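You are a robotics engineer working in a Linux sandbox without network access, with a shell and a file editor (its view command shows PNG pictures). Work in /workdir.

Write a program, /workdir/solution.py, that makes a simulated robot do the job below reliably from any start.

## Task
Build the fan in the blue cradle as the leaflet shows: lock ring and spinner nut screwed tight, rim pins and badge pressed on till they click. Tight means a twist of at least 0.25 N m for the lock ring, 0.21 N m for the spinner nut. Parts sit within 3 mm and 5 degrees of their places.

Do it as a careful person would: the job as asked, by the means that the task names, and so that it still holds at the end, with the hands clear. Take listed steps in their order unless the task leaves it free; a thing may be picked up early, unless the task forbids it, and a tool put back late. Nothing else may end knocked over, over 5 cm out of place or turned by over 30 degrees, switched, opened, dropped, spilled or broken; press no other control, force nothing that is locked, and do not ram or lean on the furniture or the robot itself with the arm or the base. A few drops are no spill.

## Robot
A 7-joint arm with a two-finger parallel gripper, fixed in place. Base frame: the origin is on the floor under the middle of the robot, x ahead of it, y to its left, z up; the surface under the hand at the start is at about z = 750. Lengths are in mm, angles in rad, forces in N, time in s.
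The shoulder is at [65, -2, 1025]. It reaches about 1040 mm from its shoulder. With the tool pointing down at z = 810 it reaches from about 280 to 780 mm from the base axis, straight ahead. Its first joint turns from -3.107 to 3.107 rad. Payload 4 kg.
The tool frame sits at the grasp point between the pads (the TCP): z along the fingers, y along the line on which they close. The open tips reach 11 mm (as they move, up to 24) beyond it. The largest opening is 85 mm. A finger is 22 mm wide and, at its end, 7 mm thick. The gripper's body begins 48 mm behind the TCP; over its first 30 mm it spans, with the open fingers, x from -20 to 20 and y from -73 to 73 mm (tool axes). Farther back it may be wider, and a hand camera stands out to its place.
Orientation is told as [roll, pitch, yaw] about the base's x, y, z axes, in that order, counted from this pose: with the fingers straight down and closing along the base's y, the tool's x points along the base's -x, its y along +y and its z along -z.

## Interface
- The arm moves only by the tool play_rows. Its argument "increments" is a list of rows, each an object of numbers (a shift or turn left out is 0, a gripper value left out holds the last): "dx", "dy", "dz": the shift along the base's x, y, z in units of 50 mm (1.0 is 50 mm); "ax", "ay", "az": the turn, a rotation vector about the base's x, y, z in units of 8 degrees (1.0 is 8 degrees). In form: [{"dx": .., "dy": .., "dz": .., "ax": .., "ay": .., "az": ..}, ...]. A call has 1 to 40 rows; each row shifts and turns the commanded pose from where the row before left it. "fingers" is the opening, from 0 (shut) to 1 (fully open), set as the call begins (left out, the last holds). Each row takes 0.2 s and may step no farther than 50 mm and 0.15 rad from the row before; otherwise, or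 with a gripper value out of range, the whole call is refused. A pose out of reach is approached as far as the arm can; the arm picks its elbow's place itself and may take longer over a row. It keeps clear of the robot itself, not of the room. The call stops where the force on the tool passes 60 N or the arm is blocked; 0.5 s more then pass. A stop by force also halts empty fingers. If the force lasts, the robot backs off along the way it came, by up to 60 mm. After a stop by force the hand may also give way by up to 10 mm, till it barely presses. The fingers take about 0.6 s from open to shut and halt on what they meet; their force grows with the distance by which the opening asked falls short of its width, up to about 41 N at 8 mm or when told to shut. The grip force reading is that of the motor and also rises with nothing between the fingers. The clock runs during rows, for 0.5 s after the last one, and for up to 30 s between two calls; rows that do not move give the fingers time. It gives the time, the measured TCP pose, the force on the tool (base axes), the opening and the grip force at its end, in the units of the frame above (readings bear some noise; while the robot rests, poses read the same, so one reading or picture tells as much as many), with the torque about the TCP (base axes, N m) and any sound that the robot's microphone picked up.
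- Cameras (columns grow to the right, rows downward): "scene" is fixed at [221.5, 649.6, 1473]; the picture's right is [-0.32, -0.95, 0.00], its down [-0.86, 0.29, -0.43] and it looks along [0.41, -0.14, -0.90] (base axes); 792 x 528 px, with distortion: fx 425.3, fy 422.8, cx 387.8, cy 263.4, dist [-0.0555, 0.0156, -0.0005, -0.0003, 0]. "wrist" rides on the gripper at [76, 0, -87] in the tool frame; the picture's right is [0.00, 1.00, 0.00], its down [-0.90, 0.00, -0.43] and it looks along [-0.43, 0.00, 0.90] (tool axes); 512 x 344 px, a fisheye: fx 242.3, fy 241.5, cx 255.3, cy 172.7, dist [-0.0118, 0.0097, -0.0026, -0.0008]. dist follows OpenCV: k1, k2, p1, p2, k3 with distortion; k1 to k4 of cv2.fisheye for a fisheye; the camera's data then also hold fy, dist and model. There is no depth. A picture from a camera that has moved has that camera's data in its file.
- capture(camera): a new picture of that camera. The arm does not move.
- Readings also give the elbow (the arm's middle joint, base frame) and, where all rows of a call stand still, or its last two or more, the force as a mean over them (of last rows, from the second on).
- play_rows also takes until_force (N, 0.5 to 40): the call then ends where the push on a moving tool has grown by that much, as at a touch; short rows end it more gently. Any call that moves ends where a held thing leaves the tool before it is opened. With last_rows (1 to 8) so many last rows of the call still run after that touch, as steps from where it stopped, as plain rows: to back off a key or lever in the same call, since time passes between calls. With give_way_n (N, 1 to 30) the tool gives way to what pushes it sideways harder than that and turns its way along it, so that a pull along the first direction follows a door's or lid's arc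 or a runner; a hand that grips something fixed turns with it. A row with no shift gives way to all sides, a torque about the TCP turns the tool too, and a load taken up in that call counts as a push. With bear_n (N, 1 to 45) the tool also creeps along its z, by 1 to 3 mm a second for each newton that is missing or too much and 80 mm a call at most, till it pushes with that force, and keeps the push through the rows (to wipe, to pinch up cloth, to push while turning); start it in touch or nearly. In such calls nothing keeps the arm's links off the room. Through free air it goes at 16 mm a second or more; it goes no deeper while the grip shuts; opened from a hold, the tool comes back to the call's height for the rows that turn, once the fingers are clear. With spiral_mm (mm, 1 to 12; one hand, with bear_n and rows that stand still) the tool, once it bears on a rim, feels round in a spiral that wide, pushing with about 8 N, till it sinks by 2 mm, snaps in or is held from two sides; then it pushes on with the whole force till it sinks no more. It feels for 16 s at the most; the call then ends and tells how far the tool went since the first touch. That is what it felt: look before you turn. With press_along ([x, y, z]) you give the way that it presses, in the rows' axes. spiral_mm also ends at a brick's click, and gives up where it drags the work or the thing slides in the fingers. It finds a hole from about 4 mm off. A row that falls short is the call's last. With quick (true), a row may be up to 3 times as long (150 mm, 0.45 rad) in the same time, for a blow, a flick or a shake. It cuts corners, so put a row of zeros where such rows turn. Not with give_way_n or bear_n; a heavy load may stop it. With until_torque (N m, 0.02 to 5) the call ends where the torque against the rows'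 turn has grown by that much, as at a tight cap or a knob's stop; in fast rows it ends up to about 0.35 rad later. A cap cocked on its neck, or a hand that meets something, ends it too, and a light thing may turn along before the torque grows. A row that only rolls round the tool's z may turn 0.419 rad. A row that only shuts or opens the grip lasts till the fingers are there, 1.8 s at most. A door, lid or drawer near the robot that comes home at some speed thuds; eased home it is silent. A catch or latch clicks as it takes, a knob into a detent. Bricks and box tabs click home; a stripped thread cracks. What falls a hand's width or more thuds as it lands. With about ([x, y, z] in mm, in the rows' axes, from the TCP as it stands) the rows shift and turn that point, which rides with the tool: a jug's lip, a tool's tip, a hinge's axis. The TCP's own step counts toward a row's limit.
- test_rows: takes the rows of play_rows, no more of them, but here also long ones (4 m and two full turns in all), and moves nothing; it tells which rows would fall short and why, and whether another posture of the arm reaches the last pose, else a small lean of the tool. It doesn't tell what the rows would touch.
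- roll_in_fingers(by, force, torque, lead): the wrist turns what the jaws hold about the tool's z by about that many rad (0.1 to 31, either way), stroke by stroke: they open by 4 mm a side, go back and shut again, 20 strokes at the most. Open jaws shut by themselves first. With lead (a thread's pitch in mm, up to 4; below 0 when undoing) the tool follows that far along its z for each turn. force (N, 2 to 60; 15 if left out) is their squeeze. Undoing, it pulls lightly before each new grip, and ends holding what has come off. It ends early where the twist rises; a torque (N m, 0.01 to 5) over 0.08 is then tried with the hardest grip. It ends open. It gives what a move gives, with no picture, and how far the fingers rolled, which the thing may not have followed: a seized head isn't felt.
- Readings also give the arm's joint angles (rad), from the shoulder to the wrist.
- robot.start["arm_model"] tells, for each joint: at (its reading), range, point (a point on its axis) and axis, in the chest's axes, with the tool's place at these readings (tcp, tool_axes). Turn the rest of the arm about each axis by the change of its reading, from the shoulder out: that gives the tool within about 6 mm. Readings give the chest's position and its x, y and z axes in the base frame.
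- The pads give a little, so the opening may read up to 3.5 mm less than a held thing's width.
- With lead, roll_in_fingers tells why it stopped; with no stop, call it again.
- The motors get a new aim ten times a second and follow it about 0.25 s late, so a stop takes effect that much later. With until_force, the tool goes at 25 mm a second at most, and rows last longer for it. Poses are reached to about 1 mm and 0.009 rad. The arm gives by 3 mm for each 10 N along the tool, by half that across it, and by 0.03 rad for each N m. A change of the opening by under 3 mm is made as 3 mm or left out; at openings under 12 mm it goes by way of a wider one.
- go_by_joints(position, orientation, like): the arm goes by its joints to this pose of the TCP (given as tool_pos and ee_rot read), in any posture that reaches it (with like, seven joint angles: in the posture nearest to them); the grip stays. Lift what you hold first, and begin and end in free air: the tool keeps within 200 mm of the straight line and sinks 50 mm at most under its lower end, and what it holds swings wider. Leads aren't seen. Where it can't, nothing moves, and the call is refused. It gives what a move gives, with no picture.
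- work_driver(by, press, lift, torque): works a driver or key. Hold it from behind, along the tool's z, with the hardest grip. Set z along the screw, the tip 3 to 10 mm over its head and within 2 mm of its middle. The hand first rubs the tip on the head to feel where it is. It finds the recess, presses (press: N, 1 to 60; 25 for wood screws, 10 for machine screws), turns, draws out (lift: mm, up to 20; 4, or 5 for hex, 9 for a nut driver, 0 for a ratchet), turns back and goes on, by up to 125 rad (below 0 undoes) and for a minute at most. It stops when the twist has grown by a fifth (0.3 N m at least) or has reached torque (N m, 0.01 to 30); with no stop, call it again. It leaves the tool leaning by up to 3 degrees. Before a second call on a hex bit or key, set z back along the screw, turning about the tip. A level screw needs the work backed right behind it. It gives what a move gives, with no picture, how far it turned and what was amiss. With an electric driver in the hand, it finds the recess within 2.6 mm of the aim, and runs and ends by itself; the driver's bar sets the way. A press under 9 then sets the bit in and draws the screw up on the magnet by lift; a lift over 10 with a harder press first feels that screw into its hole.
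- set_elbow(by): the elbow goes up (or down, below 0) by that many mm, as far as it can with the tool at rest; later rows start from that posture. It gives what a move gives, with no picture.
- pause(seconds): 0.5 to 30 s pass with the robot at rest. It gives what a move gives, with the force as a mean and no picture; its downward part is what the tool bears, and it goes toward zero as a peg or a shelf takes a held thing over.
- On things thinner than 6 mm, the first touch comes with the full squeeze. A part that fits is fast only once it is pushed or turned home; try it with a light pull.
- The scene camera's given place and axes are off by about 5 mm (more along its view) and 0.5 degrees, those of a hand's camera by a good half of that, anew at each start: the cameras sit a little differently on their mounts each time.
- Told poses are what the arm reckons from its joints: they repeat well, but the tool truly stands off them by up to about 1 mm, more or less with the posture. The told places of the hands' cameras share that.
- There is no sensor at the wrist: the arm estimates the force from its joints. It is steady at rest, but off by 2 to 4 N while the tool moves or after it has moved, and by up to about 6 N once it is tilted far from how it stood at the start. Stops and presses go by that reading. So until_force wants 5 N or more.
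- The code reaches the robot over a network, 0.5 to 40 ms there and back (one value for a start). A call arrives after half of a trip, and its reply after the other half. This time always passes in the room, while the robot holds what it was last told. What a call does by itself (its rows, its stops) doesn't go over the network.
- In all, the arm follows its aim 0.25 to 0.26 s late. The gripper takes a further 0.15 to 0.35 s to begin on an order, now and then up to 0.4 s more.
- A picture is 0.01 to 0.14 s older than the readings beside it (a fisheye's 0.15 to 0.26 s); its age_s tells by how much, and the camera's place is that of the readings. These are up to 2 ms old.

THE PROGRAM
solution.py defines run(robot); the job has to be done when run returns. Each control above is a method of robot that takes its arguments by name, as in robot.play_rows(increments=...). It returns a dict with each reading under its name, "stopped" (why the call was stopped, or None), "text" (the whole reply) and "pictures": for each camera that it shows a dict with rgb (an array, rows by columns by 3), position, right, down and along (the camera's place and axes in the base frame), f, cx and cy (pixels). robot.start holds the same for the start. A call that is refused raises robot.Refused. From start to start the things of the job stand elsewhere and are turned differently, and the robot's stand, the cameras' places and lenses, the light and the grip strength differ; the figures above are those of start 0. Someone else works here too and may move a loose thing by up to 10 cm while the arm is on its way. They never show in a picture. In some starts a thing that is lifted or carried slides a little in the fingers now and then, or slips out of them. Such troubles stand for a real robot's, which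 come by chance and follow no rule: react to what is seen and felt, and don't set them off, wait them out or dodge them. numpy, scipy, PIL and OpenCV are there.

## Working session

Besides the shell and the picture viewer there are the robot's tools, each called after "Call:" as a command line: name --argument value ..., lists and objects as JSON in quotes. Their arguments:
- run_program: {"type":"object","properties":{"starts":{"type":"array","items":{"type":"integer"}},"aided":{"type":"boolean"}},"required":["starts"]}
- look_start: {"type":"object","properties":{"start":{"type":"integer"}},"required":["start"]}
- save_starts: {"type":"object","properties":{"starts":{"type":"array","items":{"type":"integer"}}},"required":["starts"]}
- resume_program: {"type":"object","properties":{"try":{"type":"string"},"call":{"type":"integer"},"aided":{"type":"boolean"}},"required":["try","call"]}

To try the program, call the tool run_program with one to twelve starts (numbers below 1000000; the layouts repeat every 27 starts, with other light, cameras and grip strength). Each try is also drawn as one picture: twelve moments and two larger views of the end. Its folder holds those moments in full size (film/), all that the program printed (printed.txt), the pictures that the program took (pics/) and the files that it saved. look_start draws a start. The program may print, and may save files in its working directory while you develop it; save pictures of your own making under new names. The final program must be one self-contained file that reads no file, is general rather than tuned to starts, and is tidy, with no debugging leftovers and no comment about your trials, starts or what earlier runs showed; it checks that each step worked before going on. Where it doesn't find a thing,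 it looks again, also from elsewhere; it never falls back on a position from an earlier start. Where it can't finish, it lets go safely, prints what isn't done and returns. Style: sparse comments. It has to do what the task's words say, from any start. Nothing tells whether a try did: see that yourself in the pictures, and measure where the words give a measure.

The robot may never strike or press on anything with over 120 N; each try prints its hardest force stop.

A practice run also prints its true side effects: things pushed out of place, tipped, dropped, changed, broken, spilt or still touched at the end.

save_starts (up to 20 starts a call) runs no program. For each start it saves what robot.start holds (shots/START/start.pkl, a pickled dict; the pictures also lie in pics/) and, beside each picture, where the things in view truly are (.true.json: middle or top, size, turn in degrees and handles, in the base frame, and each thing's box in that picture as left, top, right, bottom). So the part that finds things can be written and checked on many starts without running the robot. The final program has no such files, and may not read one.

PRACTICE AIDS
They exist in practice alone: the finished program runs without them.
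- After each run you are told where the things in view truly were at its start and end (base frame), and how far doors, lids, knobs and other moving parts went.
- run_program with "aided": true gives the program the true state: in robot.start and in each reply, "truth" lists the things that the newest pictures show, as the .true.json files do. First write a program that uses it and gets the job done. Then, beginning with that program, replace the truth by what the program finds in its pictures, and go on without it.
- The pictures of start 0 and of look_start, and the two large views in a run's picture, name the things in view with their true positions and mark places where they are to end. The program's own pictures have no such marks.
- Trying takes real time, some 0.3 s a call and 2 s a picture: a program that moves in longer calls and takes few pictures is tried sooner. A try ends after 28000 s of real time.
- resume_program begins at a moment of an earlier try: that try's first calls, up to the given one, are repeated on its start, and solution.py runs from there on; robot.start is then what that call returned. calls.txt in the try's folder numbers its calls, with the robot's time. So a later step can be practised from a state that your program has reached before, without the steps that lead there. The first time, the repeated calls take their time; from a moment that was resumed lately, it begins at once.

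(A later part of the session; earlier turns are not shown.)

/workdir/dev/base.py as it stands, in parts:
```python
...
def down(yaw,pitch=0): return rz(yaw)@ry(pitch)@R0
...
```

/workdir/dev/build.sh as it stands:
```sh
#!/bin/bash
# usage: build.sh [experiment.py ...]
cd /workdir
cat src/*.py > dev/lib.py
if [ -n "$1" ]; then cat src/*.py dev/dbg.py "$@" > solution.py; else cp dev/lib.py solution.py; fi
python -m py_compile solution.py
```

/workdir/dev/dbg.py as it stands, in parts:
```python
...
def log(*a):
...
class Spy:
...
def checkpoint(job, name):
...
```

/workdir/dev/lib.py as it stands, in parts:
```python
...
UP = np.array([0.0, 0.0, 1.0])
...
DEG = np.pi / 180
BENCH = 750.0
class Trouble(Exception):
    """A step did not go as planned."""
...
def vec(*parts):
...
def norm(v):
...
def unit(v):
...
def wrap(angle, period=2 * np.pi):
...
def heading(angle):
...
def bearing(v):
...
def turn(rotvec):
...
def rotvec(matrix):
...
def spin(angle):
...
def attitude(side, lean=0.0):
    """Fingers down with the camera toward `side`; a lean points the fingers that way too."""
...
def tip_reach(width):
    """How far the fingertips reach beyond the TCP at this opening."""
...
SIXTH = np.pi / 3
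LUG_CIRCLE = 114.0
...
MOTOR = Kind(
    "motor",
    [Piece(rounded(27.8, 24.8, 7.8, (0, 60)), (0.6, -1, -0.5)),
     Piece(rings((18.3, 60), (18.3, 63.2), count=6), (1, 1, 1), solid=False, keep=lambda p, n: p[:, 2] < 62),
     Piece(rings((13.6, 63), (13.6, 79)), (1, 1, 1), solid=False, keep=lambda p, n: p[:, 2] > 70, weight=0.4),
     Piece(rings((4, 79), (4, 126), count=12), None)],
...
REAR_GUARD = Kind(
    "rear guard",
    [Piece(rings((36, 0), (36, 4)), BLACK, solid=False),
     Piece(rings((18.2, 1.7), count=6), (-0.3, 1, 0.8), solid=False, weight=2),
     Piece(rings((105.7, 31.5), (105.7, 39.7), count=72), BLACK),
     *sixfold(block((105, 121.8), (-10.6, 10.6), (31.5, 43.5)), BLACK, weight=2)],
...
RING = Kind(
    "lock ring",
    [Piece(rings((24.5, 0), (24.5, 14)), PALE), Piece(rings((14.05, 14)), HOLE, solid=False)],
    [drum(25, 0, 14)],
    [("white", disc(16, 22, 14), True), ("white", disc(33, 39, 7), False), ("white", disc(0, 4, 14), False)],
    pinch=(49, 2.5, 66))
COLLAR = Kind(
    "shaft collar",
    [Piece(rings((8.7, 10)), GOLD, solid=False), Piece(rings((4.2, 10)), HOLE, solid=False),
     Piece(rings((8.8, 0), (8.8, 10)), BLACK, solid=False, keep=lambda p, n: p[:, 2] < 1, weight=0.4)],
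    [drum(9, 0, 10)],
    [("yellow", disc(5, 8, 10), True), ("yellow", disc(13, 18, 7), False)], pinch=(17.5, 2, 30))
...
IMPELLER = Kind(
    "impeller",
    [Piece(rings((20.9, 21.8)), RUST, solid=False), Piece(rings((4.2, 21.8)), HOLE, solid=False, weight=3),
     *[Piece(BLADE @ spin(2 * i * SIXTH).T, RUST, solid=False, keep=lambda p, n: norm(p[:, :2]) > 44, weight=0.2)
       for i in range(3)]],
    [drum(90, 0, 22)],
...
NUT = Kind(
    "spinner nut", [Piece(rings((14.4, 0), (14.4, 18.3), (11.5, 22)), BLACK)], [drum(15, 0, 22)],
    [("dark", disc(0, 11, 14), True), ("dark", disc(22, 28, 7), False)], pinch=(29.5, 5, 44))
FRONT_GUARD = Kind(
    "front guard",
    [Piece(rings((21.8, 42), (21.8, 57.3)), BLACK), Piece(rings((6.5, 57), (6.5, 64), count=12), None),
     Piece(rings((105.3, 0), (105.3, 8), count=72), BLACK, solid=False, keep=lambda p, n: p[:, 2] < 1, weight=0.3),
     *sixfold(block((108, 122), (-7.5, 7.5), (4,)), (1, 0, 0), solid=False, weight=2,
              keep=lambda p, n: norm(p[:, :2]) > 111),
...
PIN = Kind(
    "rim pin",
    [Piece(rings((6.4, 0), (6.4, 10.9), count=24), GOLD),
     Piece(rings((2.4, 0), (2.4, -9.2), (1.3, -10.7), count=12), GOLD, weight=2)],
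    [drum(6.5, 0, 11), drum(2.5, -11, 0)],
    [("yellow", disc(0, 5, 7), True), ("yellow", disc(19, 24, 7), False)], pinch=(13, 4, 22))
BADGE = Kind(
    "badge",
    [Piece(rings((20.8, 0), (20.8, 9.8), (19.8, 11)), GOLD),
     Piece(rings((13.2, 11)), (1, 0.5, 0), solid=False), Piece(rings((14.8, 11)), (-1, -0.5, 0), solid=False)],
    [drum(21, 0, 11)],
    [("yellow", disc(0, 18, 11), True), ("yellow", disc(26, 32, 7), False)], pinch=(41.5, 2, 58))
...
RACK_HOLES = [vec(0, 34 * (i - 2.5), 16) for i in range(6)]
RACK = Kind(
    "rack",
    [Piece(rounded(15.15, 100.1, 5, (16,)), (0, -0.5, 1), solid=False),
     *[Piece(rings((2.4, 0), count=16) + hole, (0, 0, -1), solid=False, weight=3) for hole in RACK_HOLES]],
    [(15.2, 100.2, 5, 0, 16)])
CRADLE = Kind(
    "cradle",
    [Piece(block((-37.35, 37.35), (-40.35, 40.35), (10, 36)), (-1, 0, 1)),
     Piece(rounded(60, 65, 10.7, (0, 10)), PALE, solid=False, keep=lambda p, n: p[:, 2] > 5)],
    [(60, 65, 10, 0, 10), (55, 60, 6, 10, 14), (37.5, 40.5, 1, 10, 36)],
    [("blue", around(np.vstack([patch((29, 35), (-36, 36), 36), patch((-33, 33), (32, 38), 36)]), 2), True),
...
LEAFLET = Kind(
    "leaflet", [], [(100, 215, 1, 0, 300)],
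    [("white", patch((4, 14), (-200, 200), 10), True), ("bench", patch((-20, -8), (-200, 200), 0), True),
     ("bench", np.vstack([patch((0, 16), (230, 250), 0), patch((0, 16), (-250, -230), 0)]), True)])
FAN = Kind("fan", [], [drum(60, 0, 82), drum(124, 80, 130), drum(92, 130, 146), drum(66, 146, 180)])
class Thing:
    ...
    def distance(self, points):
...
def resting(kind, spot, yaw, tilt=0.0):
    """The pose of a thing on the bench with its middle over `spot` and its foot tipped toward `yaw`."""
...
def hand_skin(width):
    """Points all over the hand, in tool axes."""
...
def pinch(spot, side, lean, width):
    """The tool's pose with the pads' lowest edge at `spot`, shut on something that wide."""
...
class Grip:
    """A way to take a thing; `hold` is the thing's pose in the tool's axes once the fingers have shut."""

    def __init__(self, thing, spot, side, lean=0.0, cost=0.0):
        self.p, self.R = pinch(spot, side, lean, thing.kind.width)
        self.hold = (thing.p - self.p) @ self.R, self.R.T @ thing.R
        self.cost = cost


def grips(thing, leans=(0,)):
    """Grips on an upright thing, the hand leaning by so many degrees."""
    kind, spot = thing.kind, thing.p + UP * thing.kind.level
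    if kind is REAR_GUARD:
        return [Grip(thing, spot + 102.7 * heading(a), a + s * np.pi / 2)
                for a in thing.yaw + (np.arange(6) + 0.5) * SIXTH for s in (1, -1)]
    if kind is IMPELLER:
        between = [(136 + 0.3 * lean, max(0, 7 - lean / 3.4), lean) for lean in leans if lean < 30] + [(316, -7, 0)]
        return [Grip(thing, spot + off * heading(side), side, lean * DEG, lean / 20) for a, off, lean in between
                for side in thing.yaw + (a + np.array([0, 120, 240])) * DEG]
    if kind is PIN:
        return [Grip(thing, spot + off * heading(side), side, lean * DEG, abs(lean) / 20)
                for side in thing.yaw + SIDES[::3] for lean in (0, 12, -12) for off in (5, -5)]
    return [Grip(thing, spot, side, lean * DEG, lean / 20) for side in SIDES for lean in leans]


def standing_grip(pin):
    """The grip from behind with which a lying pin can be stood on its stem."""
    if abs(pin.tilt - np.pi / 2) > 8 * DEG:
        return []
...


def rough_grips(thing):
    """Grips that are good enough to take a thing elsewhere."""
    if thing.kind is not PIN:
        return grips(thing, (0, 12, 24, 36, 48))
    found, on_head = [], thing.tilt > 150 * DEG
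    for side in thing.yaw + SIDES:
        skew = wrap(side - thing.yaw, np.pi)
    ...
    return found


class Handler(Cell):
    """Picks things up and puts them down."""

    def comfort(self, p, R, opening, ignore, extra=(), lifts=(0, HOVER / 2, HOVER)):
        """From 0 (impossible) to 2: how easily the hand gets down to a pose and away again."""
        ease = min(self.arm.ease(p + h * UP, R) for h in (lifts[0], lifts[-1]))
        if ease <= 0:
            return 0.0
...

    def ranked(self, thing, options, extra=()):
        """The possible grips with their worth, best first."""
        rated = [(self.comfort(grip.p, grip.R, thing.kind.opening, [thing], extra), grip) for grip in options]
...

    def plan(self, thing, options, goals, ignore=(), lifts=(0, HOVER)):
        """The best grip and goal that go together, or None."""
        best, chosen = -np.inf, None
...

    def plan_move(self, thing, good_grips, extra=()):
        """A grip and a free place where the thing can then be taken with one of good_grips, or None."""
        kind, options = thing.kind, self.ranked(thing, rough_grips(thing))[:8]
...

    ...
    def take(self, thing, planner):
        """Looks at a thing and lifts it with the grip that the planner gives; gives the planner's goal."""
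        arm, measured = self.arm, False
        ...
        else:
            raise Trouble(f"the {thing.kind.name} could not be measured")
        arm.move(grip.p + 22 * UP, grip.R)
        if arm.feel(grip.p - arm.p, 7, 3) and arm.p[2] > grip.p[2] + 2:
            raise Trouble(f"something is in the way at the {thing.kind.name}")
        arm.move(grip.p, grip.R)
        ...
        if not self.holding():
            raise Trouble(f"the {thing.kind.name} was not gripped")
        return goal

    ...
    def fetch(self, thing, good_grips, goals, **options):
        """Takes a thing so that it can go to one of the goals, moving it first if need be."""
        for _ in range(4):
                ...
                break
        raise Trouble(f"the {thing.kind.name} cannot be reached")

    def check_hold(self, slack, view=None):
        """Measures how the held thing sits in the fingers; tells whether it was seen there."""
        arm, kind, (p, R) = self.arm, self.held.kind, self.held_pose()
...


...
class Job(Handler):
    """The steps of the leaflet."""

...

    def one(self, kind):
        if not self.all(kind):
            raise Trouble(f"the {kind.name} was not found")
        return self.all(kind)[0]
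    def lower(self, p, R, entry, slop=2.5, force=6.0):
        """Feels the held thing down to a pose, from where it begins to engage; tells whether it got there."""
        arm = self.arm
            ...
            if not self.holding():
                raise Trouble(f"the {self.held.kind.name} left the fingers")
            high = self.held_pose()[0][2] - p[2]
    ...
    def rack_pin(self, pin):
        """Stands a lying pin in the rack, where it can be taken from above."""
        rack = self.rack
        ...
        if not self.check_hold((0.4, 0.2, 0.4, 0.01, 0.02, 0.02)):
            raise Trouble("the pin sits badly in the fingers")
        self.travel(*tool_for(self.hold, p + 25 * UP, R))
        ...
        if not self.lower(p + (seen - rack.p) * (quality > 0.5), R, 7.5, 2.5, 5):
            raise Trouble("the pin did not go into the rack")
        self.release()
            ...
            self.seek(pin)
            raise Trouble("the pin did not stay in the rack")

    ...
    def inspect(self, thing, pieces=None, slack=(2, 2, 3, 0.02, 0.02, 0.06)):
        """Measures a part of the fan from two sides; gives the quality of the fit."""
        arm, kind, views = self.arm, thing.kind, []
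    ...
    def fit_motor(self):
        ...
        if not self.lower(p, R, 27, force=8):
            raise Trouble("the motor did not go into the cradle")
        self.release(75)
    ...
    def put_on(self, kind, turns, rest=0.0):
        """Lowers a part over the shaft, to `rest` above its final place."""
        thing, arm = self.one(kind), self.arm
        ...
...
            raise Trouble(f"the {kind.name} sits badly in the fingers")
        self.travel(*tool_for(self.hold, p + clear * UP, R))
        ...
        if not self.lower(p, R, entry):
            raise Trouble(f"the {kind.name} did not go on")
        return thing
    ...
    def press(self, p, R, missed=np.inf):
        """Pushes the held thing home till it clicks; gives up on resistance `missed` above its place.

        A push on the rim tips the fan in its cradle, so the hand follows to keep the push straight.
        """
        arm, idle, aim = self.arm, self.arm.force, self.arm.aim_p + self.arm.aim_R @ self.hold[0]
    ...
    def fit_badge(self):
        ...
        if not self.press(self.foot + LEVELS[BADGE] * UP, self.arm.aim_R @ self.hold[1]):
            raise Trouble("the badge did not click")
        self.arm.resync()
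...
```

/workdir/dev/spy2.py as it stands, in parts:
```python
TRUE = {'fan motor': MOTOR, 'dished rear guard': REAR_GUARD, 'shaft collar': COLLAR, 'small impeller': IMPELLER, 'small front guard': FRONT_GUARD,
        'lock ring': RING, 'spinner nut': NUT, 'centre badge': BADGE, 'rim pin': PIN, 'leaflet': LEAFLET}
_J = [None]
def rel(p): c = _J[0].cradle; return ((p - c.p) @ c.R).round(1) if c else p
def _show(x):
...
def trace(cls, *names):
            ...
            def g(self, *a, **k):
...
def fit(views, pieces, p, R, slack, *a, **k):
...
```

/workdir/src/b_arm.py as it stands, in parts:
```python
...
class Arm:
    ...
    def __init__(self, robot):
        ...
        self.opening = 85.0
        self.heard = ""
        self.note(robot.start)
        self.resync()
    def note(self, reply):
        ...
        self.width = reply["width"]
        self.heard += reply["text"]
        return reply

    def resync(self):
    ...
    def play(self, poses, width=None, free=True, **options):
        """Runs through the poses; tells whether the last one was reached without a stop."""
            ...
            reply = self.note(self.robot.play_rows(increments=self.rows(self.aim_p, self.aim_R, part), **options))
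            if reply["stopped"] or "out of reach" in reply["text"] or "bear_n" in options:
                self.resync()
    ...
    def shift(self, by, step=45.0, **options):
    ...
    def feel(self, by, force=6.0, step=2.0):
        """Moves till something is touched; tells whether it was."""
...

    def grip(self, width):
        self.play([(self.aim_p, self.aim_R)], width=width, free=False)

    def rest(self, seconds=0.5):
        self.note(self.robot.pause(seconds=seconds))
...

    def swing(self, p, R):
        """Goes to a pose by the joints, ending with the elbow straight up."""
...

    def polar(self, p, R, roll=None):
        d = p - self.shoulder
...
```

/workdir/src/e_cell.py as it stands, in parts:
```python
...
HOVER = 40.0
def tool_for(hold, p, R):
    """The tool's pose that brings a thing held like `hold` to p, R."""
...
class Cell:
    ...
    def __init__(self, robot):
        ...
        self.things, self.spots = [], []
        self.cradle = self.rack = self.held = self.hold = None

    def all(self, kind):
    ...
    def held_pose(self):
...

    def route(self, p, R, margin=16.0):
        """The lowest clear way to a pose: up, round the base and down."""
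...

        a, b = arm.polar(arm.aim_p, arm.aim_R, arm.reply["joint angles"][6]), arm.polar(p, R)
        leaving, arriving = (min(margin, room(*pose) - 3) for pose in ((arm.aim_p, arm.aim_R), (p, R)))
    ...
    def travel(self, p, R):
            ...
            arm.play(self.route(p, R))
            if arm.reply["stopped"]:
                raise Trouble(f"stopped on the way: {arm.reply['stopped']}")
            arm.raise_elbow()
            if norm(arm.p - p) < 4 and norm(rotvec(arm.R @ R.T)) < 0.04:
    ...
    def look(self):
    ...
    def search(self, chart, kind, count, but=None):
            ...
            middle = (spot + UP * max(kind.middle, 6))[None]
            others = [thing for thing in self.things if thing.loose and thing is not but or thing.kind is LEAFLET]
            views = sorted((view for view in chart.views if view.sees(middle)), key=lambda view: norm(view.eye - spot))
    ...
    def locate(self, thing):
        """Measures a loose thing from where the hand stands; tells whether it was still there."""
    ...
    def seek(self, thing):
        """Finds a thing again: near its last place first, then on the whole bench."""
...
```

```bash
cd /workdir && cat > src/f_hands.py <<'E'


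# ---------------------------------------------------------------- taking and putting down

SIDES = np.arange(0, 360, 15) * DEG
STANDING_LEAN = 60 * DEG


class Grip:
    """A way to take a thing; `hold` is the thing's pose in the tool's axes once the fingers have shut."""

    def __init__(self, thing, spot, side, lean=0.0, cost=0.0, extra_width=0.0):
        self.width, self.opening = thing.kind.width + extra_width, thing.kind.opening + extra_width
        self.p, self.R = pinch(spot, side, lean, self.width)
        self.hold = (thing.p - self.p) @ self.R, self.R.T @ thing.R
        self.cost = cost


def grips(thing, leans=(0,)):
    """Grips on an upright thing, the hand leaning by so many degrees."""
    kind, spot = thing.kind, thing.p + UP * thing.kind.level
    if kind is REAR_GUARD:
        return [Grip(thing, spot + 102.7 * heading(a), a + s * np.pi / 2)
                for a in thing.yaw + (np.arange(6) + 0.5) * SIXTH for s in (1, -1)]
    if kind is IMPELLER:
        between = [(136 + 0.3 * lean, max(0, 7 - lean / 3.4), lean) for lean in leans if lean < 30] + [(316, -7, 0)]
        return [Grip(thing, spot + off * heading(side), side, lean * DEG, lean / 20) for a, off, lean in between
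                for side in thing.yaw + (a + np.array([0, 120, 240])) * DEG]
    if kind is PIN:
        return [Grip(thing, spot + off * heading(side), side, lean * DEG, abs(lean) / 20)
                for side in thing.yaw + SIDES[::3] for lean in (0, 12, -12) for off in (5, -5) if not thing.loose]
    return [Grip(thing, spot, side, lean * DEG, lean / 20) for side in SIDES for lean in leans]


def standing_grip(pin):
    """The grip from behind with which a lying pin can be stood on its stem."""
    if abs(pin.tilt - np.pi / 2) > 8 * DEG:
        return []
    return [Grip(pin, vec((pin.p + 8.2 * pin.R[:, 2])[:2], BENCH + 1.5), pin.yaw, STANDING_LEAN)]


def rough_grips(thing):
    """Grips that are good enough to take a thing elsewhere."""
    if thing.kind is not PIN:
        return grips(thing, (0, 12, 24, 36, 48))
    found, on_head = [], thing.tilt > 150 * DEG
    for side in thing.yaw + SIDES:
        skew = wrap(side - thing.yaw, np.pi)
        lengthwise = abs(skew) > 70 * DEG and not on_head
        skew = wrap(skew, np.pi / 2) if lengthwise else skew
        squared = Thing(PIN, *resting(PIN, thing.middle, side + np.pi if on_head else thing.yaw + skew, thing.tilt))
        middle = thing.p if lengthwise else thing.middle
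        for off, lean in ((0, 0), (4, 0), (-4, 0), (8, 0), (-8, 0), (0, 15), (0, 30), (0, 45), (0, -15)):
            if not lean if on_head else abs(skew) < 46 * DEG:
                spot = vec((middle + off * heading(side))[:2], BENCH + (3.5 if on_head else 1.5))
                cost = abs(off) / 30 + abs(lean) / 40 + abs(skew) * (not on_head) + lengthwise
                found.append(Grip(squared, spot, side, lean * DEG, cost, 9 * lengthwise))
    return found


class Handler(Cell):
    """Picks things up and puts them down."""

    def comfort(self, p, R, opening, ignore, extra=(), lifts=(0, HOVER / 2, HOVER)):
        """From 0 (impossible) to 2: how easily the hand gets down to a pose and away again."""
        ease = min(self.arm.ease(p + h * UP, R) for h in (lifts[0], lifts[-1]))
        if ease <= 0:
            return 0.0
        points = hand_skin(opening) @ R.T + p
        gap = 12.0 if points[:, 2].min() > BENCH - 3 else 0.0
        for h in lifts:
            gap = self.room(points + h * UP, ignore, gap, extra)
            if gap < 0.8:
                return 0.0
        return min(1.0, 2 * ease) * (1 + np.sqrt(gap / 12) - 0.03 * abs(self.arm.polar(p, R)[5]))

    def ranked(self, thing, options, extra=()):
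        """The possible grips with their worth, best first."""
        rated = [(self.comfort(grip.p, grip.R, grip.opening, [thing], extra), grip) for grip in options]
        rated = [(worth - grip.cost - 0.05 * norm(rotvec(grip.R @ self.arm.R.T)), grip) for worth, grip in rated if worth]
        return sorted(rated, key=lambda item: -item[0])

    def plan(self, thing, options, goals, ignore=(), lifts=(0, HOVER)):
        """The best grip and goal that go together, or None."""
        best, chosen = -np.inf, None
        for worth, grip in self.ranked(thing, options):
            if worth + 1.65 < best:
                break
            for goal in goals:
                there = self.comfort(*tool_for(grip.hold, *goal), grip.opening, [thing, *ignore], lifts=lifts)
                if there and worth + there > best:
                    best, chosen = worth + there, (grip, goal)
        return chosen

    def plan_move(self, thing, good_grips, extra=()):
        """A grip and a free place where the thing can then be taken with one of good_grips, or None."""
        kind, options = thing.kind, self.ranked(thing, rough_grips(thing))[:8]
        tilt = min(thing.tilt, np.pi - STANDING_LEAN + 5 * DEG)
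        reach = norm((self.spots - self.arm.shoulder)[:, :2])
        spots = self.spots[(reach > 300) & (reach < 660)]
        others = [other for other in (*self.things, *extra) if other is not thing]
        gaps = np.min([other.distance(spots + h * UP) for other in others for h in (5, 35)], 0) - kind.radius
        costs = norm(spots - thing.p) / 300 - np.minimum(gaps, 45) / 25
        for enough in (1.75, 1.3, 0.5) if options else ():
            for spot in [spots[i] for i in np.argsort(costs) if gaps[i] > 18][:70]:
                for yaw in thing.yaw + np.array(sorted(wrap(SIDES[::2]), key=abs)):
                    there = Thing(kind, *resting(kind, spot, yaw, np.pi / 2 * (kind is PIN)))
                    if not any(self.comfort(g.p, g.R, g.opening, [thing], extra) > enough for g in good_grips(there)):
                        if len(kind.turns) == 1 and kind is not PIN:
                            break
                        continue
                    goal = resting(kind, spot, yaw, tilt)
                    for _, grip in options:
                        if self.comfort(*tool_for(grip.hold, *goal), grip.opening, [thing]) > enough - 0.2:
                            return grip, goal
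        return None

    def holding(self):
        return self.held is not None and abs(self.arm.width - self.grasp.width + 0.5) < 3.5

    def take(self, thing, planner):
        """Looks at a thing and lifts it with the grip that the planner gives; gives the planner's goal."""
        arm, measured = self.arm, False
        for _ in range(6):
            plan = planner()
            if plan is None:
                return None
            grip, goal = plan
            arm.grip(grip.opening)
            if measured and norm(grip.p + HOVER * UP - arm.p) < 12 and norm(rotvec(grip.R @ arm.R.T)) < 0.3:
                break
            self.travel(grip.p + HOVER * UP, grip.R)
            measured = self.locate(thing)
            if not measured:
                self.seek(thing)
        else:
            raise Trouble(f"the {thing.kind.name} could not be measured")
        arm.move(grip.p + 22 * UP, grip.R)
        if arm.feel(grip.p - arm.aim_p, 7, 3):
            if arm.p[2] > grip.p[2] + 2:
                raise Trouble(f"something is in the way at the {thing.kind.name}")
            arm.move(grip.p, grip.R)
        arm.grip(0)
        self.held, self.grasp = thing, grip
        self.hold = grip.hold[0] + (grip.p - arm.p) @ grip.R * [1, 0, 1], grip.hold[1]
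        if self.holding():
            arm.shift(HOVER * UP, step=14)
        if not self.holding():
            raise Trouble(f"the {thing.kind.name} was not gripped")
        return goal

    def release(self, up=HOVER):
        arm, thing = self.arm, self.held
        thing.p, thing.R = self.held_pose()
        # Easing the squeeze first keeps light parts from springing away.
        arm.grip(max(arm.width, self.grasp.width) + 1)
        arm.grip(self.grasp.opening)
        self.held = None
        arm.shift(up * UP, step=14)

    def put_down(self, p, R):
        thing = self.held
        self.travel(*tool_for(self.hold, p + 20 * UP, R))
        self.arm.feel(-26 * UP, 5, 1.5)
        self.release()
        thing.p, thing.R = resting(thing.kind, thing.middle, thing.yaw, np.pi / 2 * (thing.kind is PIN))
        thing.loose = True

    def move(self, thing, good_grips, extra=()):
        goal = self.take(thing, lambda: self.plan_move(thing, good_grips, extra))
        if goal:
            self.put_down(*goal)
        return goal is not None

    def fetch(self, thing, good_grips, goals, **options):
        """Takes a thing so that it can go to one of the goals, moving it first if need be."""
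        for _ in range(4):
            goal = self.take(thing, lambda: self.plan(thing, good_grips(thing), goals, **options))
            if goal:
                return goal
            if not thing.loose or not good_grips(Thing(thing.kind, *resting(thing.kind, thing.p, 0, np.pi / 2))):
                break
            if not self.move(thing, good_grips):
                break
        raise Trouble(f"the {thing.kind.name} cannot be reached")

    def check_hold(self, slack):
        """Measures how the held thing sits in the fingers; tells whether it was seen there."""
        arm, kind, (p, R) = self.arm, self.held.kind, self.held_pose()
        view, pivot = self.look(), arm.p + (tip_reach(kind.width) - 5) * arm.R[:, 2]
        droops = [turn(a * DEG * unit(np.cross(UP, p - pivot))) for a in ((0, 2, 4, 6) if kind is REAR_GUARD else (0,))]
        p, R, quality = max((fit([view], kind.pieces, pivot + droop @ (p - pivot), droop @ R, slack, (8, 6, 4, 3, 2, 2),
                                 arm.R, pivot) for droop in droops), key=lambda found: found[2])
        if quality > 0.45:
            self.hold = (p - arm.p) @ arm.R, arm.R.T @ R
        return quality > 0.45
E
cat > src/g_job.py <<'E'


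# ---------------------------------------------------------------- the job

SHAFT_TOP = 126.0
LEVELS = {REAR_GUARD: 60.0, RING: 64.0, COLLAR: 80.0, IMPELLER: 90.0, NUT: 112.0, FRONT_GUARD: 100.0, BADGE: 158.2}
ENTRIES = {REAR_GUARD: 79.0, RING: 79.0, FRONT_GUARD: 104.0, BADGE: 164.0}
THREAD_LENGTH, THREAD_PITCH = 7.0, 1.25
TORQUES = {RING: 0.5, NUT: 0.42}
PROBES = [np.zeros(3), *(r * heading(a * DEG) for r, step in ((1.2, 90), (2.2, 45)) for a in range(0, 360, step))]


class Job(Handler):
    """The steps of the leaflet."""

    def __init__(self, robot):
        super().__init__(robot)
        self.foot = None

    def one(self, kind):
        if not self.all(kind):
            raise Trouble(f"the {kind.name} was not found")
        return self.all(kind)[0]

    def lower(self, p, R, entry, slop=2.5, force=6.0):
        """Feels the held thing down to a pose, from where it begins to engage; tells whether it got there."""
        arm = self.arm
        for probe in PROBES:
            arm.move(*tool_for(self.hold, p + probe + (entry + 2.5) * UP, R))
            arm.feel(-(entry + 2.5 + slop) * UP, force, 1.2)
            if not self.holding():
                raise Trouble(f"the {self.held.kind.name} left the fingers")
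            high = self.held_pose()[0][2] - p[2]
            if high < slop:
                return True
            arm.shift(max(entry + 3 - high, 1) * UP, step=8, free=False)
        return False

    def press(self, p, R, missed=np.inf):
        """Pushes the held thing home till it clicks; gives up on resistance `missed` above its place.

        A push on the rim tips the fan in its cradle, so the hand follows to keep the push straight.
        """
        arm, idle, aim = self.arm, self.arm.force, self.arm.aim_p + self.arm.aim_R @ self.hold[0]
        outward = vec((p - self.foot)[:2], 0) / LUG_CIRCLE
        while "heard" not in arm.reply:
            off, force = self.held_pose()[0] - p, arm.force - idle
            tipped = np.clip(off @ outward / LEVELS[FRONT_GUARD], 0, 0.11)
            tilt = turn(tipped * np.cross(UP, outward))
            push, high = force @ tilt[:, 2], off[2] + 89 * tipped
            aim = aim - 2.2 * tilt[:, 2] + 0.3 * (force - push * tilt[:, 2]) * (push > 3)
            if push > 46 or high < -8 or push > 15 and high > missed:
                break
            if not arm.move(*tool_for(self.hold, aim, tilt @ R), free=False):
                break
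        return any(sound in str(arm.reply.get("heard")) for sound in ("snap", "click"))

    def inspect(self, thing, pieces=None, slack=(2, 2, 3, 0.02, 0.02, 0.06)):
        """Measures a part of the fan from two sides; gives the quality of the fit."""
        arm, kind, views = self.arm, thing.kind, []
        arm.grip(85)
        outward = bearing(self.foot - arm.shoulder)
        sides = sorted((outward - 0.8, outward + 0.8), key=lambda side: -heading(side) @ arm.R[:, 0])
        height, lean = (235, 18 * DEG) if kind.radius > 100 else (max(thing.p[2] - BENCH, 120) + 50, 0)
        for side in sides:
            self.travel(vec(self.foot[:2], BENCH + height) - 60 * np.sin(lean) * heading(side), attitude(side, lean))
            views.append(self.look())
        slack = vec(slack[:5], slack[5] * (len(kind.turns) > 1))
        thing.p, thing.R, quality = fit(views, pieces or kind.pieces, thing.p, thing.R, slack)
        return quality

    def confirm(self, thing):
        """Checks that a part sits in its place."""
        thing.loose = False
        quality = self.inspect(thing)
        off = thing.p - self.foot - LEVELS.get(thing.kind, 0) * UP
        if quality < 0.25 or norm(off[:2]) > 4 or abs(off[2]) > 2.5 or thing.tilt > 4 * DEG:
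            raise Trouble(f"the {thing.kind.name} does not sit in its place")
        if thing.kind is not REAR_GUARD:
            self.foot = vec((self.foot + 0.6 * off)[:2], self.foot[2])

    def racked(self):
        return [pin for pin in self.all(PIN) if not pin.loose and pin.p[2] < BENCH + 30]

    def stand_in_rack(self, hole, R, gap):
        """Lets the held pin into a hole of the rack, its head `gap` above it."""
        pin, rack = self.held, self.rack
        self.travel(*tool_for(self.hold, hole + 28 * UP, R))
        seen, _, quality = fit([self.look()], RACK.pieces, rack.p, rack.R, (1, 1, 1, 0, 0, 0), (3, 2, 2))
        if not self.lower(hole + gap * UP + (seen - rack.p) * (quality > 0.5), R, 11 - gap, 2.5, 5):
            raise Trouble("the pin did not go into the rack")
        self.release()
        pin.p, pin.R, pin.loose = hole, rack.R, False
        if not self.locate(pin):
            self.seek(pin)
            raise Trouble("the pin did not stay in the rack")

    def rack_pin(self, pin):
        """Stands a lying pin in the rack, where it can be taken from above."""
        holes = [hole for hole in (self.rack.p + self.rack.R @ h for h in RACK_HOLES)
                 if all(norm(other.p - hole) > 5 for other in self.racked())]
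        p, R = self.fetch(pin, standing_grip, [(hole + 3.5 * UP, spin(a)) for hole in holes for a in SIDES], ignore=[self.rack])
        if not self.check_hold((0.4, 0.2, 0.4, 0.01, 0.02, 0.02)):
            raise Trouble("the pin sits badly in the fingers")
        self.stand_in_rack(p - 3.5 * UP, R, 3.5)

    def rack_pins(self):
        """Racks all the pins that can be reached for now."""
        for _ in range(3):
            for pin in sorted((pin for pin in self.all(PIN) if pin.loose), key=lambda pin: norm(pin.p - self.arm.p)):
                try:
                    self.rack_pin(pin)
                except Trouble:
                    self.recover()

    def clear_way(self):
        """Moves parts aside that could not be taken once the guard overhangs them."""
        fan = [Thing(FAN, self.cradle.p, self.cradle.R)]
        for thing in self.things:
            if thing.loose and thing.kind.radius < 100 and norm(thing.p - self.cradle.p) < 260:
                good_grips = standing_grip if thing.kind is PIN else grips
                if all(self.comfort(g.p, g.R, g.opening, [thing], fan) < 1.5 for g in good_grips(thing)):
                    self.move(thing, good_grips, fan)

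    def fit_motor(self):
        motor, self.foot = self.one(MOTOR), self.cradle.p + 10 * UP
        p, R = self.fetch(motor, grips, [(self.foot, self.cradle.R @ spin(a * DEG)) for a in (90, -90)])
        self.travel(*tool_for(self.hold, p + 44 * UP, R))
        self.peek()
        if not self.lower(p, R, 27, force=8):
            raise Trouble("the motor did not go into the cradle")
        self.release(75)
        self.confirm(motor)

    def put_on(self, kind, turns, rest=0.0):
        """Lowers a part over the shaft, to `rest` above its final place."""
        thing, arm = self.one(kind), self.arm
        place = self.foot + (LEVELS[kind] + rest) * UP
        clear = max(SHAFT_TOP, ENTRIES.get(kind, 0), 135 * (kind is FRONT_GUARD)) + 16 - LEVELS[kind] - rest
        p, R = self.fetch(thing, grips, [(place, spin(a)) for a in turns], ignore=[t for t in self.things if not t.loose],
                          lifts=(0, clear))
        if kind.radius > 100 and not self.check_hold((2, 1, 2, 0.05, 0.05, 0.03) if kind is REAR_GUARD else (1, 1, 1, 0.03, 0.03, 0.05)):
            raise Trouble(f"the {kind.name} sits badly in the fingers")
        self.travel(*tool_for(self.hold, p + clear * UP, R))
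        self.peek()
        entry = ENTRIES.get(kind, SHAFT_TOP) - LEVELS[kind] - rest
        arm.move(*tool_for(self.hold, p + (entry + 4) * UP, R), step=8, until_force=8)
        if not self.lower(p, R, entry):
            raise Trouble(f"the {kind.name} did not go on")
        return thing

    def slide_on(self, kind, turns=SIDES[::2]):
        thing = self.put_on(kind, turns)
        self.release(70 if kind is not FRONT_GUARD else 40)
        self.confirm(thing)

    def screw_on(self, kind):
        arm = self.arm
        thing = self.put_on(kind, SIDES[::2], THREAD_LENGTH)
        for _ in range(6):
            reply = arm.note(self.robot.roll_in_fingers(by=31.0, force=20, torque=TORQUES[kind], lead=THREAD_PITCH))
            arm.resync()
            if reply["stopped"]:
                break
        self.held, thing.loose = None, False
        arm.shift((70 if kind is RING else 40) * UP, step=14)
        thing.p, thing.R = self.foot + LEVELS[kind] * UP, np.eye(3)
        if "torque asked for" not in str(reply["stopped"]):
            raise Trouble(f"the {kind.name} did not get tight")
        self.confirm(thing)

    def fit_rear_guard(self):
        self.slide_on(REAR_GUARD, self.one(MOTOR).yaw + np.arange(6) * SIXTH)

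    def fit_front_guard(self):
        rear = self.one(REAR_GUARD)
        self.inspect(rear, REAR_GUARD.pieces[2:], (1, 1, 1, 0.01, 0.01, 0.06))
        self.slide_on(FRONT_GUARD, rear.yaw + np.arange(6) * SIXTH)

    def fit_pin(self, lug):
        arm, guard = self.arm, self.one(FRONT_GUARD)
        if not self.racked():
            self.rack_pins()
        if not self.racked():
            raise Trouble("no pin is at hand")
        pin, hole = self.racked()[0], guard.p + guard.R @ vec(LUG_CIRCLE * heading(lug * SIXTH)[:2], 4)
        p, R = self.fetch(pin, grips, [(hole, spin(guard.yaw + lug * SIXTH + a)) for a in SIDES[::3]])
        for _ in range(2):
            self.travel(*tool_for(self.hold, p + 28 * UP, R))
            self.peek()
            seen, _, quality = fit([self.look()], FRONT_GUARD.pieces[3 + lug::6], guard.p, guard.R, (2, 2, 0.4, 0, 0, 0), (6, 4, 3, 2, 2))
            hole = p + (seen - guard.p) * (quality > 0.4)
            arm.move(*tool_for(self.hold, hole + 14 * UP, R), step=8)
            clicked = self.press(hole, R, 8)
            arm.move(*tool_for(self.hold, hole - 1.5 * UP if clicked else hole + 10 * UP, R), step=5, free=False)
            if clicked:
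                return self.release()
            arm.shift(18 * UP, step=8)
        raise Trouble("a pin did not click")

    def fit_badge(self):
        badge = self.put_on(BADGE, SIDES[::2], 1.0)
        if not self.press(self.foot + LEVELS[BADGE] * UP, self.arm.aim_R @ self.hold[1]):
            raise Trouble("the badge did not click")
        self.arm.resync()
        self.release()
        self.confirm(badge)

    def recover(self):
        """Frees the hand, puts back what it holds and looks for what it has lost."""
        arm, thing = self.arm, self.held
        arm.resync()
        if thing and not self.holding():
            self.release(0)
        for _ in range(8):
            if self.clearance(arm.p, arm.R) < 10:
                arm.feel(20 * UP, 12, 4)
        if self.held and thing.loose:
            self.put_down(thing.p, thing.R)
        elif self.held:
            self.stand_in_rack(thing.p, thing.R, 0)
        elif thing:
            thing.loose = True
            self.seek(thing)

    def attempt(self, step, *details):
        for tries_left in (3, 2, 1, 0):
            try:
                return step(*details)
            except Trouble:
                self.recover()
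                if not tries_left:
                    raise

    def build(self):
        steps = [("finding the parts", self.survey), ("racking the pins", self.rack_pins), ("motor", self.fit_motor),
                 ("racking the last pins", self.rack_pins), ("clearing the cradle's surroundings", self.clear_way),
                 ("rear guard", self.fit_rear_guard), ("lock ring", self.screw_on, RING),
                 ("shaft collar", self.slide_on, COLLAR), ("impeller", self.slide_on, IMPELLER),
                 ("spinner nut", self.screw_on, NUT), ("front guard", self.fit_front_guard),
                 *((f"rim pin {lug + 1}", self.fit_pin, lug) for lug in range(6)), ("badge", self.fit_badge)]
        try:
            while steps:
                self.attempt(*steps[0][1:])
                steps.pop(0)
            print("The fan is built.")
        except Trouble as trouble:
            print(f"Stopped: {trouble}. Not done: {', '.join(step[0] for step in steps)}.")
        self.arm.resync()
        self.arm.feel(HOVER * UP, 10, 10)


def run(robot):
    Job(robot).build()
E
python - <<'E'
s=open('src/e_cell.py').read()
a=s.index('    def route('); b=s.index('        a, b = arm.polar(')
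s=s[:a]+'''    def clearance(self, p, R, enough=30.0):
        """The gap that the hand, with what it holds, leaves to the things and the bench."""
        skin = hand_skin(self.grasp.width if self.held else self.arm.opening)
        if self.held:
            skin = np.vstack([skin, self.held.kind.skin @ self.hold[1].T + self.hold[0]])
        points = skin @ R.T + p
        return min(self.room(points, enough=enough), points[:, 2].min() - BENCH)

    def route(self, p, R, margin=16.0):
        """The lowest clear way to a pose: up, round the base and down."""
        arm, room = self.arm, functools.partial(self.clearance, enough=margin + 3)
'''+s[b:]
s=s.replace("self.cradle = self.rack = self.held = self.hold = None","self.cradle = self.rack = self.held = self.grasp = self.hold = None")
s=s.replace("others = [thing for thing in self.things if thing.loose and thing is not but or thing.kind is LEAFLET]","others = [thing for thing in self.things if thing is not but and thing.kind not in (CRADLE, RACK)]")
s=s.replace('''            if arm.reply["stopped"]:
                raise Trouble(f"stopped on the way: {arm.reply['stopped']}")
''','''            if arm.reply["stopped"]:
                raise Trouble(f"stopped on the way ({arm.reply['stopped']})")
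''')
open('src/e_cell.py','w').write(s)
s=open('src/b_arm.py').read()
a=s.index('    def swing('); b=s.index('    def polar(')
s=s[:a]+s[b:]
s=s.replace('        self.heard = ""\n','').replace('        self.heard += reply["text"]\n','')
s=s.replace('''    def grip(self, width):
        self.play([(self.aim_p, self.aim_R)], width=width, free=False)
''','''    def grip(self, width):
        if width != self.opening:
            self.play([(self.aim_p, self.aim_R)], width=width, free=False)
''')
s=s.replace(' or "bear_n" in options','')
open('src/b_arm.py','w').write(s)
s=open('src/g_job.py').read()
s=s.replace('''        self.held, thing.loose = None, False
''','''        self.held, thing.loose, arm.opening = None, False, arm.width
''')
open('src/g_job.py','w').write(s)
E
cat > dev/x11.py <<'E'
def slip(self):
    p, R = self.held_pose(); k = self.held.kind
    c = p + R @ vec((-6.3, 4.6) if k is IMPELLER else (0, 0), 0 if k is PIN else k.height / 2)
    ts = [t for t in self.robot.truth or [] if TRUE.get(t['name']) is k]
    if ts:
        t = min(ts, key=lambda t: norm(vec(t['centre']) - c)); d = (vec(t['centre']) - c) @ self.arm.R
        log(f"   HOLD {k.name} truth-believed (tool) {d.round(1)} tilt {t['tilt']} vs {np.arccos(R[2, 2].clip(-1, 1)) / DEG:.0f}", 'SLID' if norm(d) > 2.5 else '')
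def peek(self):
    fit([self.look()], self.held.kind.pieces, *self.held_pose(), (3, .5, 3, .03, .1, .05), axes=self.arm.R); slip(self)
Job.peek = peek
_attempt = Job.attempt
def attempt(self, step, *a):
    log('>> STEP', step.__name__, _show(a), 't', self.robot.last['time']); r = _attempt(self, step, *a)
    checkpoint(self, step.__name__ + ''.join(_show(x).replace(' ', '') for x in a)); return r
Job.attempt = attempt
trace(Job, 'rack_pin', 'fit_motor', 'put_on', 'confirm', 'screw_on', 'fit_pin', 'fit_badge', 'clear_way', 'survey')
def run(robot):
    job = Job(Spy(robot))
    try:
        job.build()
    except Exception:
        log(_tb.format_exc()); print(_tb.format_exc())
    if job.robot.truth and job.foot is not None:
        job.look()
        for t in job.robot.truth:
            if t['name'] != 'leaflet': log('   END', t['name'], rel(vec(t['centre'])), t['yaw'], t['tilt'])
E
dev/build.sh dev/spy2.py dev/x11.py; timeout 900 python dev/t15.py 4 6 14 26 21
```

```text
4 mRxmRmRmRmRxx [[-149.9, -7.8, 6.5]] 3
6 mRmRRmRxmRxx [[-39.6, 62.9, 10.5]] 3
14 mRmRRRxmRxx [[187.0, 38.0, 6.5]] 2
26 xmRmRmRmRmRxx [[-7.0, -59.0, 10.8]] 3
21 mRmRmRmRmRmR [] 3
```

Call:
run_program --starts '[4,6,14,26]' --aided true

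```text
start 4: the program ran to its end; ended at 1414 s after 749 calls; force stops 0; side effects: none; picture: runs/033_start4/film.png
truly, at the start (base frame, mm): fan motor middle [531.0, 333.0, 813.0], turned 136.0 degrees; dished rear guard middle [116.0, 547.0, 772.0], turned -46.0 degrees; small impeller middle [381.0, 688.0, 761.0], turned -28.0 degrees; small front guard middle [644.0, 147.0, 782.0], turned 42.0 degrees; lock ring middle [462.0, 529.0, 757.0], turned -120.0 degrees; spinner nut middle [769.0, 19.0, 761.0], turned -70.0 degrees; centre badge middle [224.0, 860.0, 755.0], turned 122.0 degrees; rim pin middle [308.0, 338.0, 756.0], turned 113.0 degrees; rim pin middle [327.0, 292.0, 756.0], turned 19.0 degrees; rim pin middle [452.0, 266.0, 756.0], turned -5.0 degrees; rim pin middle [553.0, 480.0, 756.0], turned -101.0 degrees; rim pin middle [388.0, 236.0, 756.0], turned 166.0 degrees; rim pin middle [304.0, 451.0, 756.0], turned 176.0 degrees
truly, at the end (base frame, mm): dished rear guard middle [410.0, 396.0, 842.0], turned -107.0 degrees; small impeller middle [405.0, 390.0, 861.0], turned -89.0 degrees; small front guard middle [410.0, 397.0, 892.0], turned 73.0 degrees; lock ring middle [410.0, 396.0, 831.0], turned -38.0 degrees; spinner nut middle [410.0, 396.0, 883.0], turned -113.0 degrees; centre badge middle [410.0, 397.0, 925.0], turned 61.0 degrees; rim pin middle [521.0, 421.0, 864.0], turned -11.0 degrees; rim pin middle [444.0, 505.0, 864.0], turned 98.0 degrees; rim pin middle [332.0, 480.0, 864.0], turned -1.0 degrees; rim pin middle [298.0, 371.0, 864.0], turned -137.0 degrees; rim pin middle [376.0, 287.0, 864.0], turned 13.0 degrees; rim pin middle [487.0, 312.0, 864.0], turned 37.0 degrees; leaflet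 middle [720.0, 529.0, 883.0], turned -44.0 degrees
The fan is built.

start 6: the program ran to its end; ended at 721 s after 354 calls; force stops 0; side effects: none; picture: runs/033_start6/film.png
truly, at the start (base frame, mm): fan motor middle [466.0, 510.0, 813.0], turned 70.0 degrees; dished rear guard middle [133.0, 540.0, 772.0], turned -46.0 degrees; shaft collar middle [649.0, 392.0, 755.0], turned 141.0 degrees; small impeller middle [397.0, 780.0, 761.0], turned -66.0 degrees; small front guard middle [556.0, 89.0, 782.0], turned 71.0 degrees; lock ring middle [661.0, 301.0, 757.0], turned 68.0 degrees; spinner nut middle [758.0, 160.0, 761.0], turned 65.0 degrees; centre badge middle [169.0, 787.0, 755.0], turned 56.0 degrees; rim pin middle [390.0, 564.0, 756.0], turned 18.0 degrees; rim pin middle [594.0, 446.0, 756.0], turned 39.0 degrees; rim pin middle [525.0, 342.0, 756.0], turned 135.0 degrees; rim pin middle [276.0, 371.0, 756.0], turned -157.0 degrees; rim pin middle [332.0, 418.0, 760.0], turned 138.0 degrees; rim pin middle [512.0, 449.0, 756.0], turned -161.0 degrees
truly, at the end (base frame, mm): fan motor middle [410.0, 396.0, 823.0], turned -44.0 degrees; dished rear guard middle [410.0, 396.0, 842.0], turned -105.0 degrees; shaft collar middle [410.0, 396.0, 845.0], turned 170.0 degrees; small impeller middle [397.0, 780.0, 761.0], turned -66.0 degrees; small front guard middle [556.0, 89.0, 782.0], turned 71.0 degrees; lock ring middle [410.0, 396.0, 831.0], turned 21.0 degrees; spinner nut middle [758.0, 160.0, 761.0], turned 65.0 degrees; centre badge middle [169.0, 787.0, 755.0], turned 56.0 degrees; rim pin middle [278.0, 288.0, 766.0], turned 152.0 degrees; rim pin middle [253.0, 312.0, 766.0], turned 62.0 degrees;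 rim pin middle [350.0, 216.0, 766.0], turned 59.0 degrees; rim pin middle [230.0, 336.0, 766.0], turned 137.0 degrees; leaflet middle [702.0, 581.0, 883.0], turned -44.0 degrees
Stopped: the impeller cannot be reached. Not done: impeller, spinner nut, front guard, rim pin 1, rim pin 2, rim pin 3, rim pin 4, rim pin 5, rim pin 6, badge.

start 14: the program ran to its end; ended at 1365 s after 773 calls; force stops 0; side effects: none; picture: runs/033_start14/film.png
truly, at the start (base frame, mm): fan motor middle [617.0, -374.0, 813.0], turned -163.0 degrees; dished rear guard middle [363.0, 330.0, 772.0], turned -150.0 degrees; shaft collar middle [416.0, -146.0, 755.0], turned 25.0 degrees; small impeller middle [713.0, 228.0, 761.0], turned -70.0 degrees; small front guard middle [372.0, -339.0, 782.0], turned 164.0 degrees; lock ring middle [589.0, 14.0, 757.0], turned 85.0 degrees; spinner nut middle [688.0, -468.0, 761.0], turned 126.0 degrees; centre badge middle [577.0, 452.0, 755.0], turned -130.0 degrees; rim pin middle [559.0, 148.0, 756.0], turned 138.0 degrees; rim pin middle [420.0, 139.0, 756.0], turned -175.0 degrees; rim pin middle [491.0, -154.0, 756.0], turned 102.0 degrees; rim pin middle [408.0, 63.0, 756.0], turned -106.0 degrees; rim pin middle [656.0, 16.0, 756.0], turned 179.0 degrees; rim pin middle [593.0, 97.0, 756.0], turned 14.0 degrees; leaflet middle [790.0, -163.0, 883.0], turned -92.0 degrees
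truly, at the end (base frame, mm): fan motor middle [470.0, -11.0, 823.0], turned 90.0 degrees; dished rear guard middle [470.0, -11.0, 842.0], turned 150.0 degrees; shaft collar middle [470.0, -11.0, 845.0], turned 113.0 degrees; small impeller middle [465.0, -17.0, 861.0], turned -91.0 degrees; small front guard middle [461.0, -14.0, 896.0], turned -150.0 degrees; lock ring middle [470.0, -11.0, 831.0], turned 41.0 degrees; spinner nut middle [470.0, -11.0, 883.0], turned 111.0 degrees; centre badge middle [577.0, 452.0, 755.0], turned -130.0 degrees; rim pin middle [300.0, -28.0, 766.0], turned 75.0 degrees; rim pin middle [300.0, 75.0, 766.0], turned 39.0 degrees; rim pin middle [300.0, -61.0, 766.0], turned 119.0 degrees; rim pin middle [300.0, 7.0, 766.0], turned -3.0 degrees; rim pin middle [301.0, 41.0, 766.0], turned -71.0 degrees; rim pin middle [300.0, -98.0, 777.0], turned -15.0 degrees
Stopped: a pin did not click. Not done: rim pin 1, rim pin 2, rim pin 3, rim pin 4, rim pin 5, rim pin 6, badge.

start 26: the program ran to its end; ended at 1404 s after 715 calls; force stops 0; side effects: none; picture: runs/033_start26/film.png
truly, at the start (base frame, mm): fan motor middle [544.0, -32.0, 813.0], turned -69.0 degrees; dished rear guard middle [340.0, 630.0, 772.0], turned -90.0 degrees; shaft collar middle [608.0, 9.0, 755.0], turned -17.0 degrees; small impeller middle [555.0, 532.0, 761.0], turned -87.0 degrees; small front guard middle [338.0, -26.0, 782.0], turned 91.0 degrees; lock ring middle [299.0, 198.0, 757.0], turned -92.0 degrees; spinner nut middle [515.0, 146.0, 761.0], turned -98.0 degrees; centre badge middle [547.0, 683.0, 755.0], turned -133.0 degrees; rim pin middle [417.0, 270.0, 760.0], turned -91.0 degrees; rim pin middle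 [519.0, 404.0, 756.0], turned -130.0 degrees; rim pin middle [284.0, 417.0, 756.0], turned 110.0 degrees; rim pin middle [404.0, 464.0, 756.0], turned -57.0 degrees; rim pin middle [235.0, 478.0, 756.0], turned 67.0 degrees; rim pin middle [404.0, 196.0, 756.0], turned -151.0 degrees; leaflet middle [762.0, 251.0, 883.0], turned -88.0 degrees
truly, at the end (base frame, mm): fan motor middle [420.0, 340.0, 823.0], turned -89.0 degrees; dished rear guard middle [420.0, 340.0, 842.0], turned -90.0 degrees; small impeller middle [416.0, 334.0, 861.0], turned -87.0 degrees; small front guard middle [421.0, 340.0, 892.0], turned 150.0 degrees; lock ring middle [420.0, 340.0, 831.0], turned 18.0 degrees; spinner nut middle [420.0, 340.0, 883.0], turned -82.0 degrees; centre badge middle [421.0, 340.0, 924.0], turned -134.0 degrees; rim pin middle [519.0, 398.0, 864.0], turned -73.0 degrees; rim pin middle [420.0, 454.0, 864.0], turned -136.0 degrees; rim pin middle [519.0, 284.0, 864.0], turned -164.0 degrees; rim pin middle [321.0, 396.0, 864.0], turned 136.0 degrees; rim pin middle [421.0, 226.0, 864.0], turned 166.0 degrees; rim pin middle [322.0, 282.0, 864.0], turned -102.0 degrees; leaflet middle [762.0, 251.0, 883.0], turned -88.0 degrees
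The fan is built.
```

```bash
cd /workdir; cat > dev/sum.sh <<'E'
#!/bin/bash
# one summary per run folder
for d in /workdir/runs/$1*; do echo "=== $(basename $d): $(tail -1 $d/printed.txt | cut -c1-200)"; grep -E "TROUBLE|SLID|Error|REFUSED|heard: [^s]|^seek|-> False" $d/log.txt | grep -v "^rack_pin.*cannot be reached" | sed -E 's/ +/ /g; s/\[ /[/g; s/\. / /g; s/ \]/]/g; s/ m\[[^]]*\]//' | cut -c1-${2:-170} | uniq -c | sed -E 's/^ +1 //' | head -${3:-14}; done
E
chmod +x dev/sum.sh; dev/sum.sh 033
```

```text
=== 033_start14: Stopped: a pin did not click. Not done: rim pin 1, rim pin 2, rim pin 3, rim pin 4, rim pin 5, rim pin 6, badge.
 HOLD impeller truth-believed (tool) [4.8 5.6 0] tilt 1 vs 0 SLID
press([-1.6 112.6 113.6] 8) -> False [0.1s]
 HOLD rim pin truth-believed (tool) [2.8 0.8 -7.8] tilt 16 vs 0 SLID
press([-1.4 113.6 113.6] 8) -> False [0.1s]
fit_pin(0) TROUBLE a pin did not click
 HOLD rim pin truth-believed (tool) [5.1 1.2 -11.2] tilt 180 vs 0 SLID
press([-1.7 113.3 113.5] 8) -> False [0.0s]
 HOLD rim pin truth-believed (tool) [5.1 0.9 -13.2] tilt 177 vs 0 SLID
press([-5.8 114.2 113.5] 8) -> False [0.0s]
fit_pin(0) TROUBLE a pin did not click
 HOLD rim pin truth-believed (tool) [1.5 1.2 -11.4] tilt 180 vs 0 SLID
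press([-6 115.7 113.5] 8) -> False [0.0s]
 HOLD rim pin truth-believed (tool) [1.7 0.3 -14.6] tilt 177 vs 0 SLID
press([-4.8 114.8 113.5] 8) -> False [0.0s]
=== 033_start26: The fan is built.
 HOLD impeller truth-believed (tool) [-3.1 8.1 0.3] tilt 1 vs 0 SLID
=== 033_start4: The fan is built.
 HOLD impeller truth-believed (tool) [-2.7 7.7 -0.2] tilt 1 vs 0 SLID
 #736 play1 {'fingers': 0.51} t1399.5 p[409.9, 397.0, 940.3] f[-0.26, -1.7, -0.35] w42.8 g0.1 heard: pop
=== 033_start6: Stopped: the impeller cannot be reached. Not done: impeller, spinner nut, front guard, rim pin 1, rim pin 2, rim pin 3, rim pin 4, rim pin 5, rim pin 6, badge.
 HOLD rear guard truth-believed (tool) [-0 0.3 5.5] tilt 2 vs 0 SLID
      4 put_on(impeller [0 0.52 1.05 1.57 2.09 2.62 3.14 3.67 4.19 4.71 5.24 5.76]) TROUBLE the impeller cannot be reached
```

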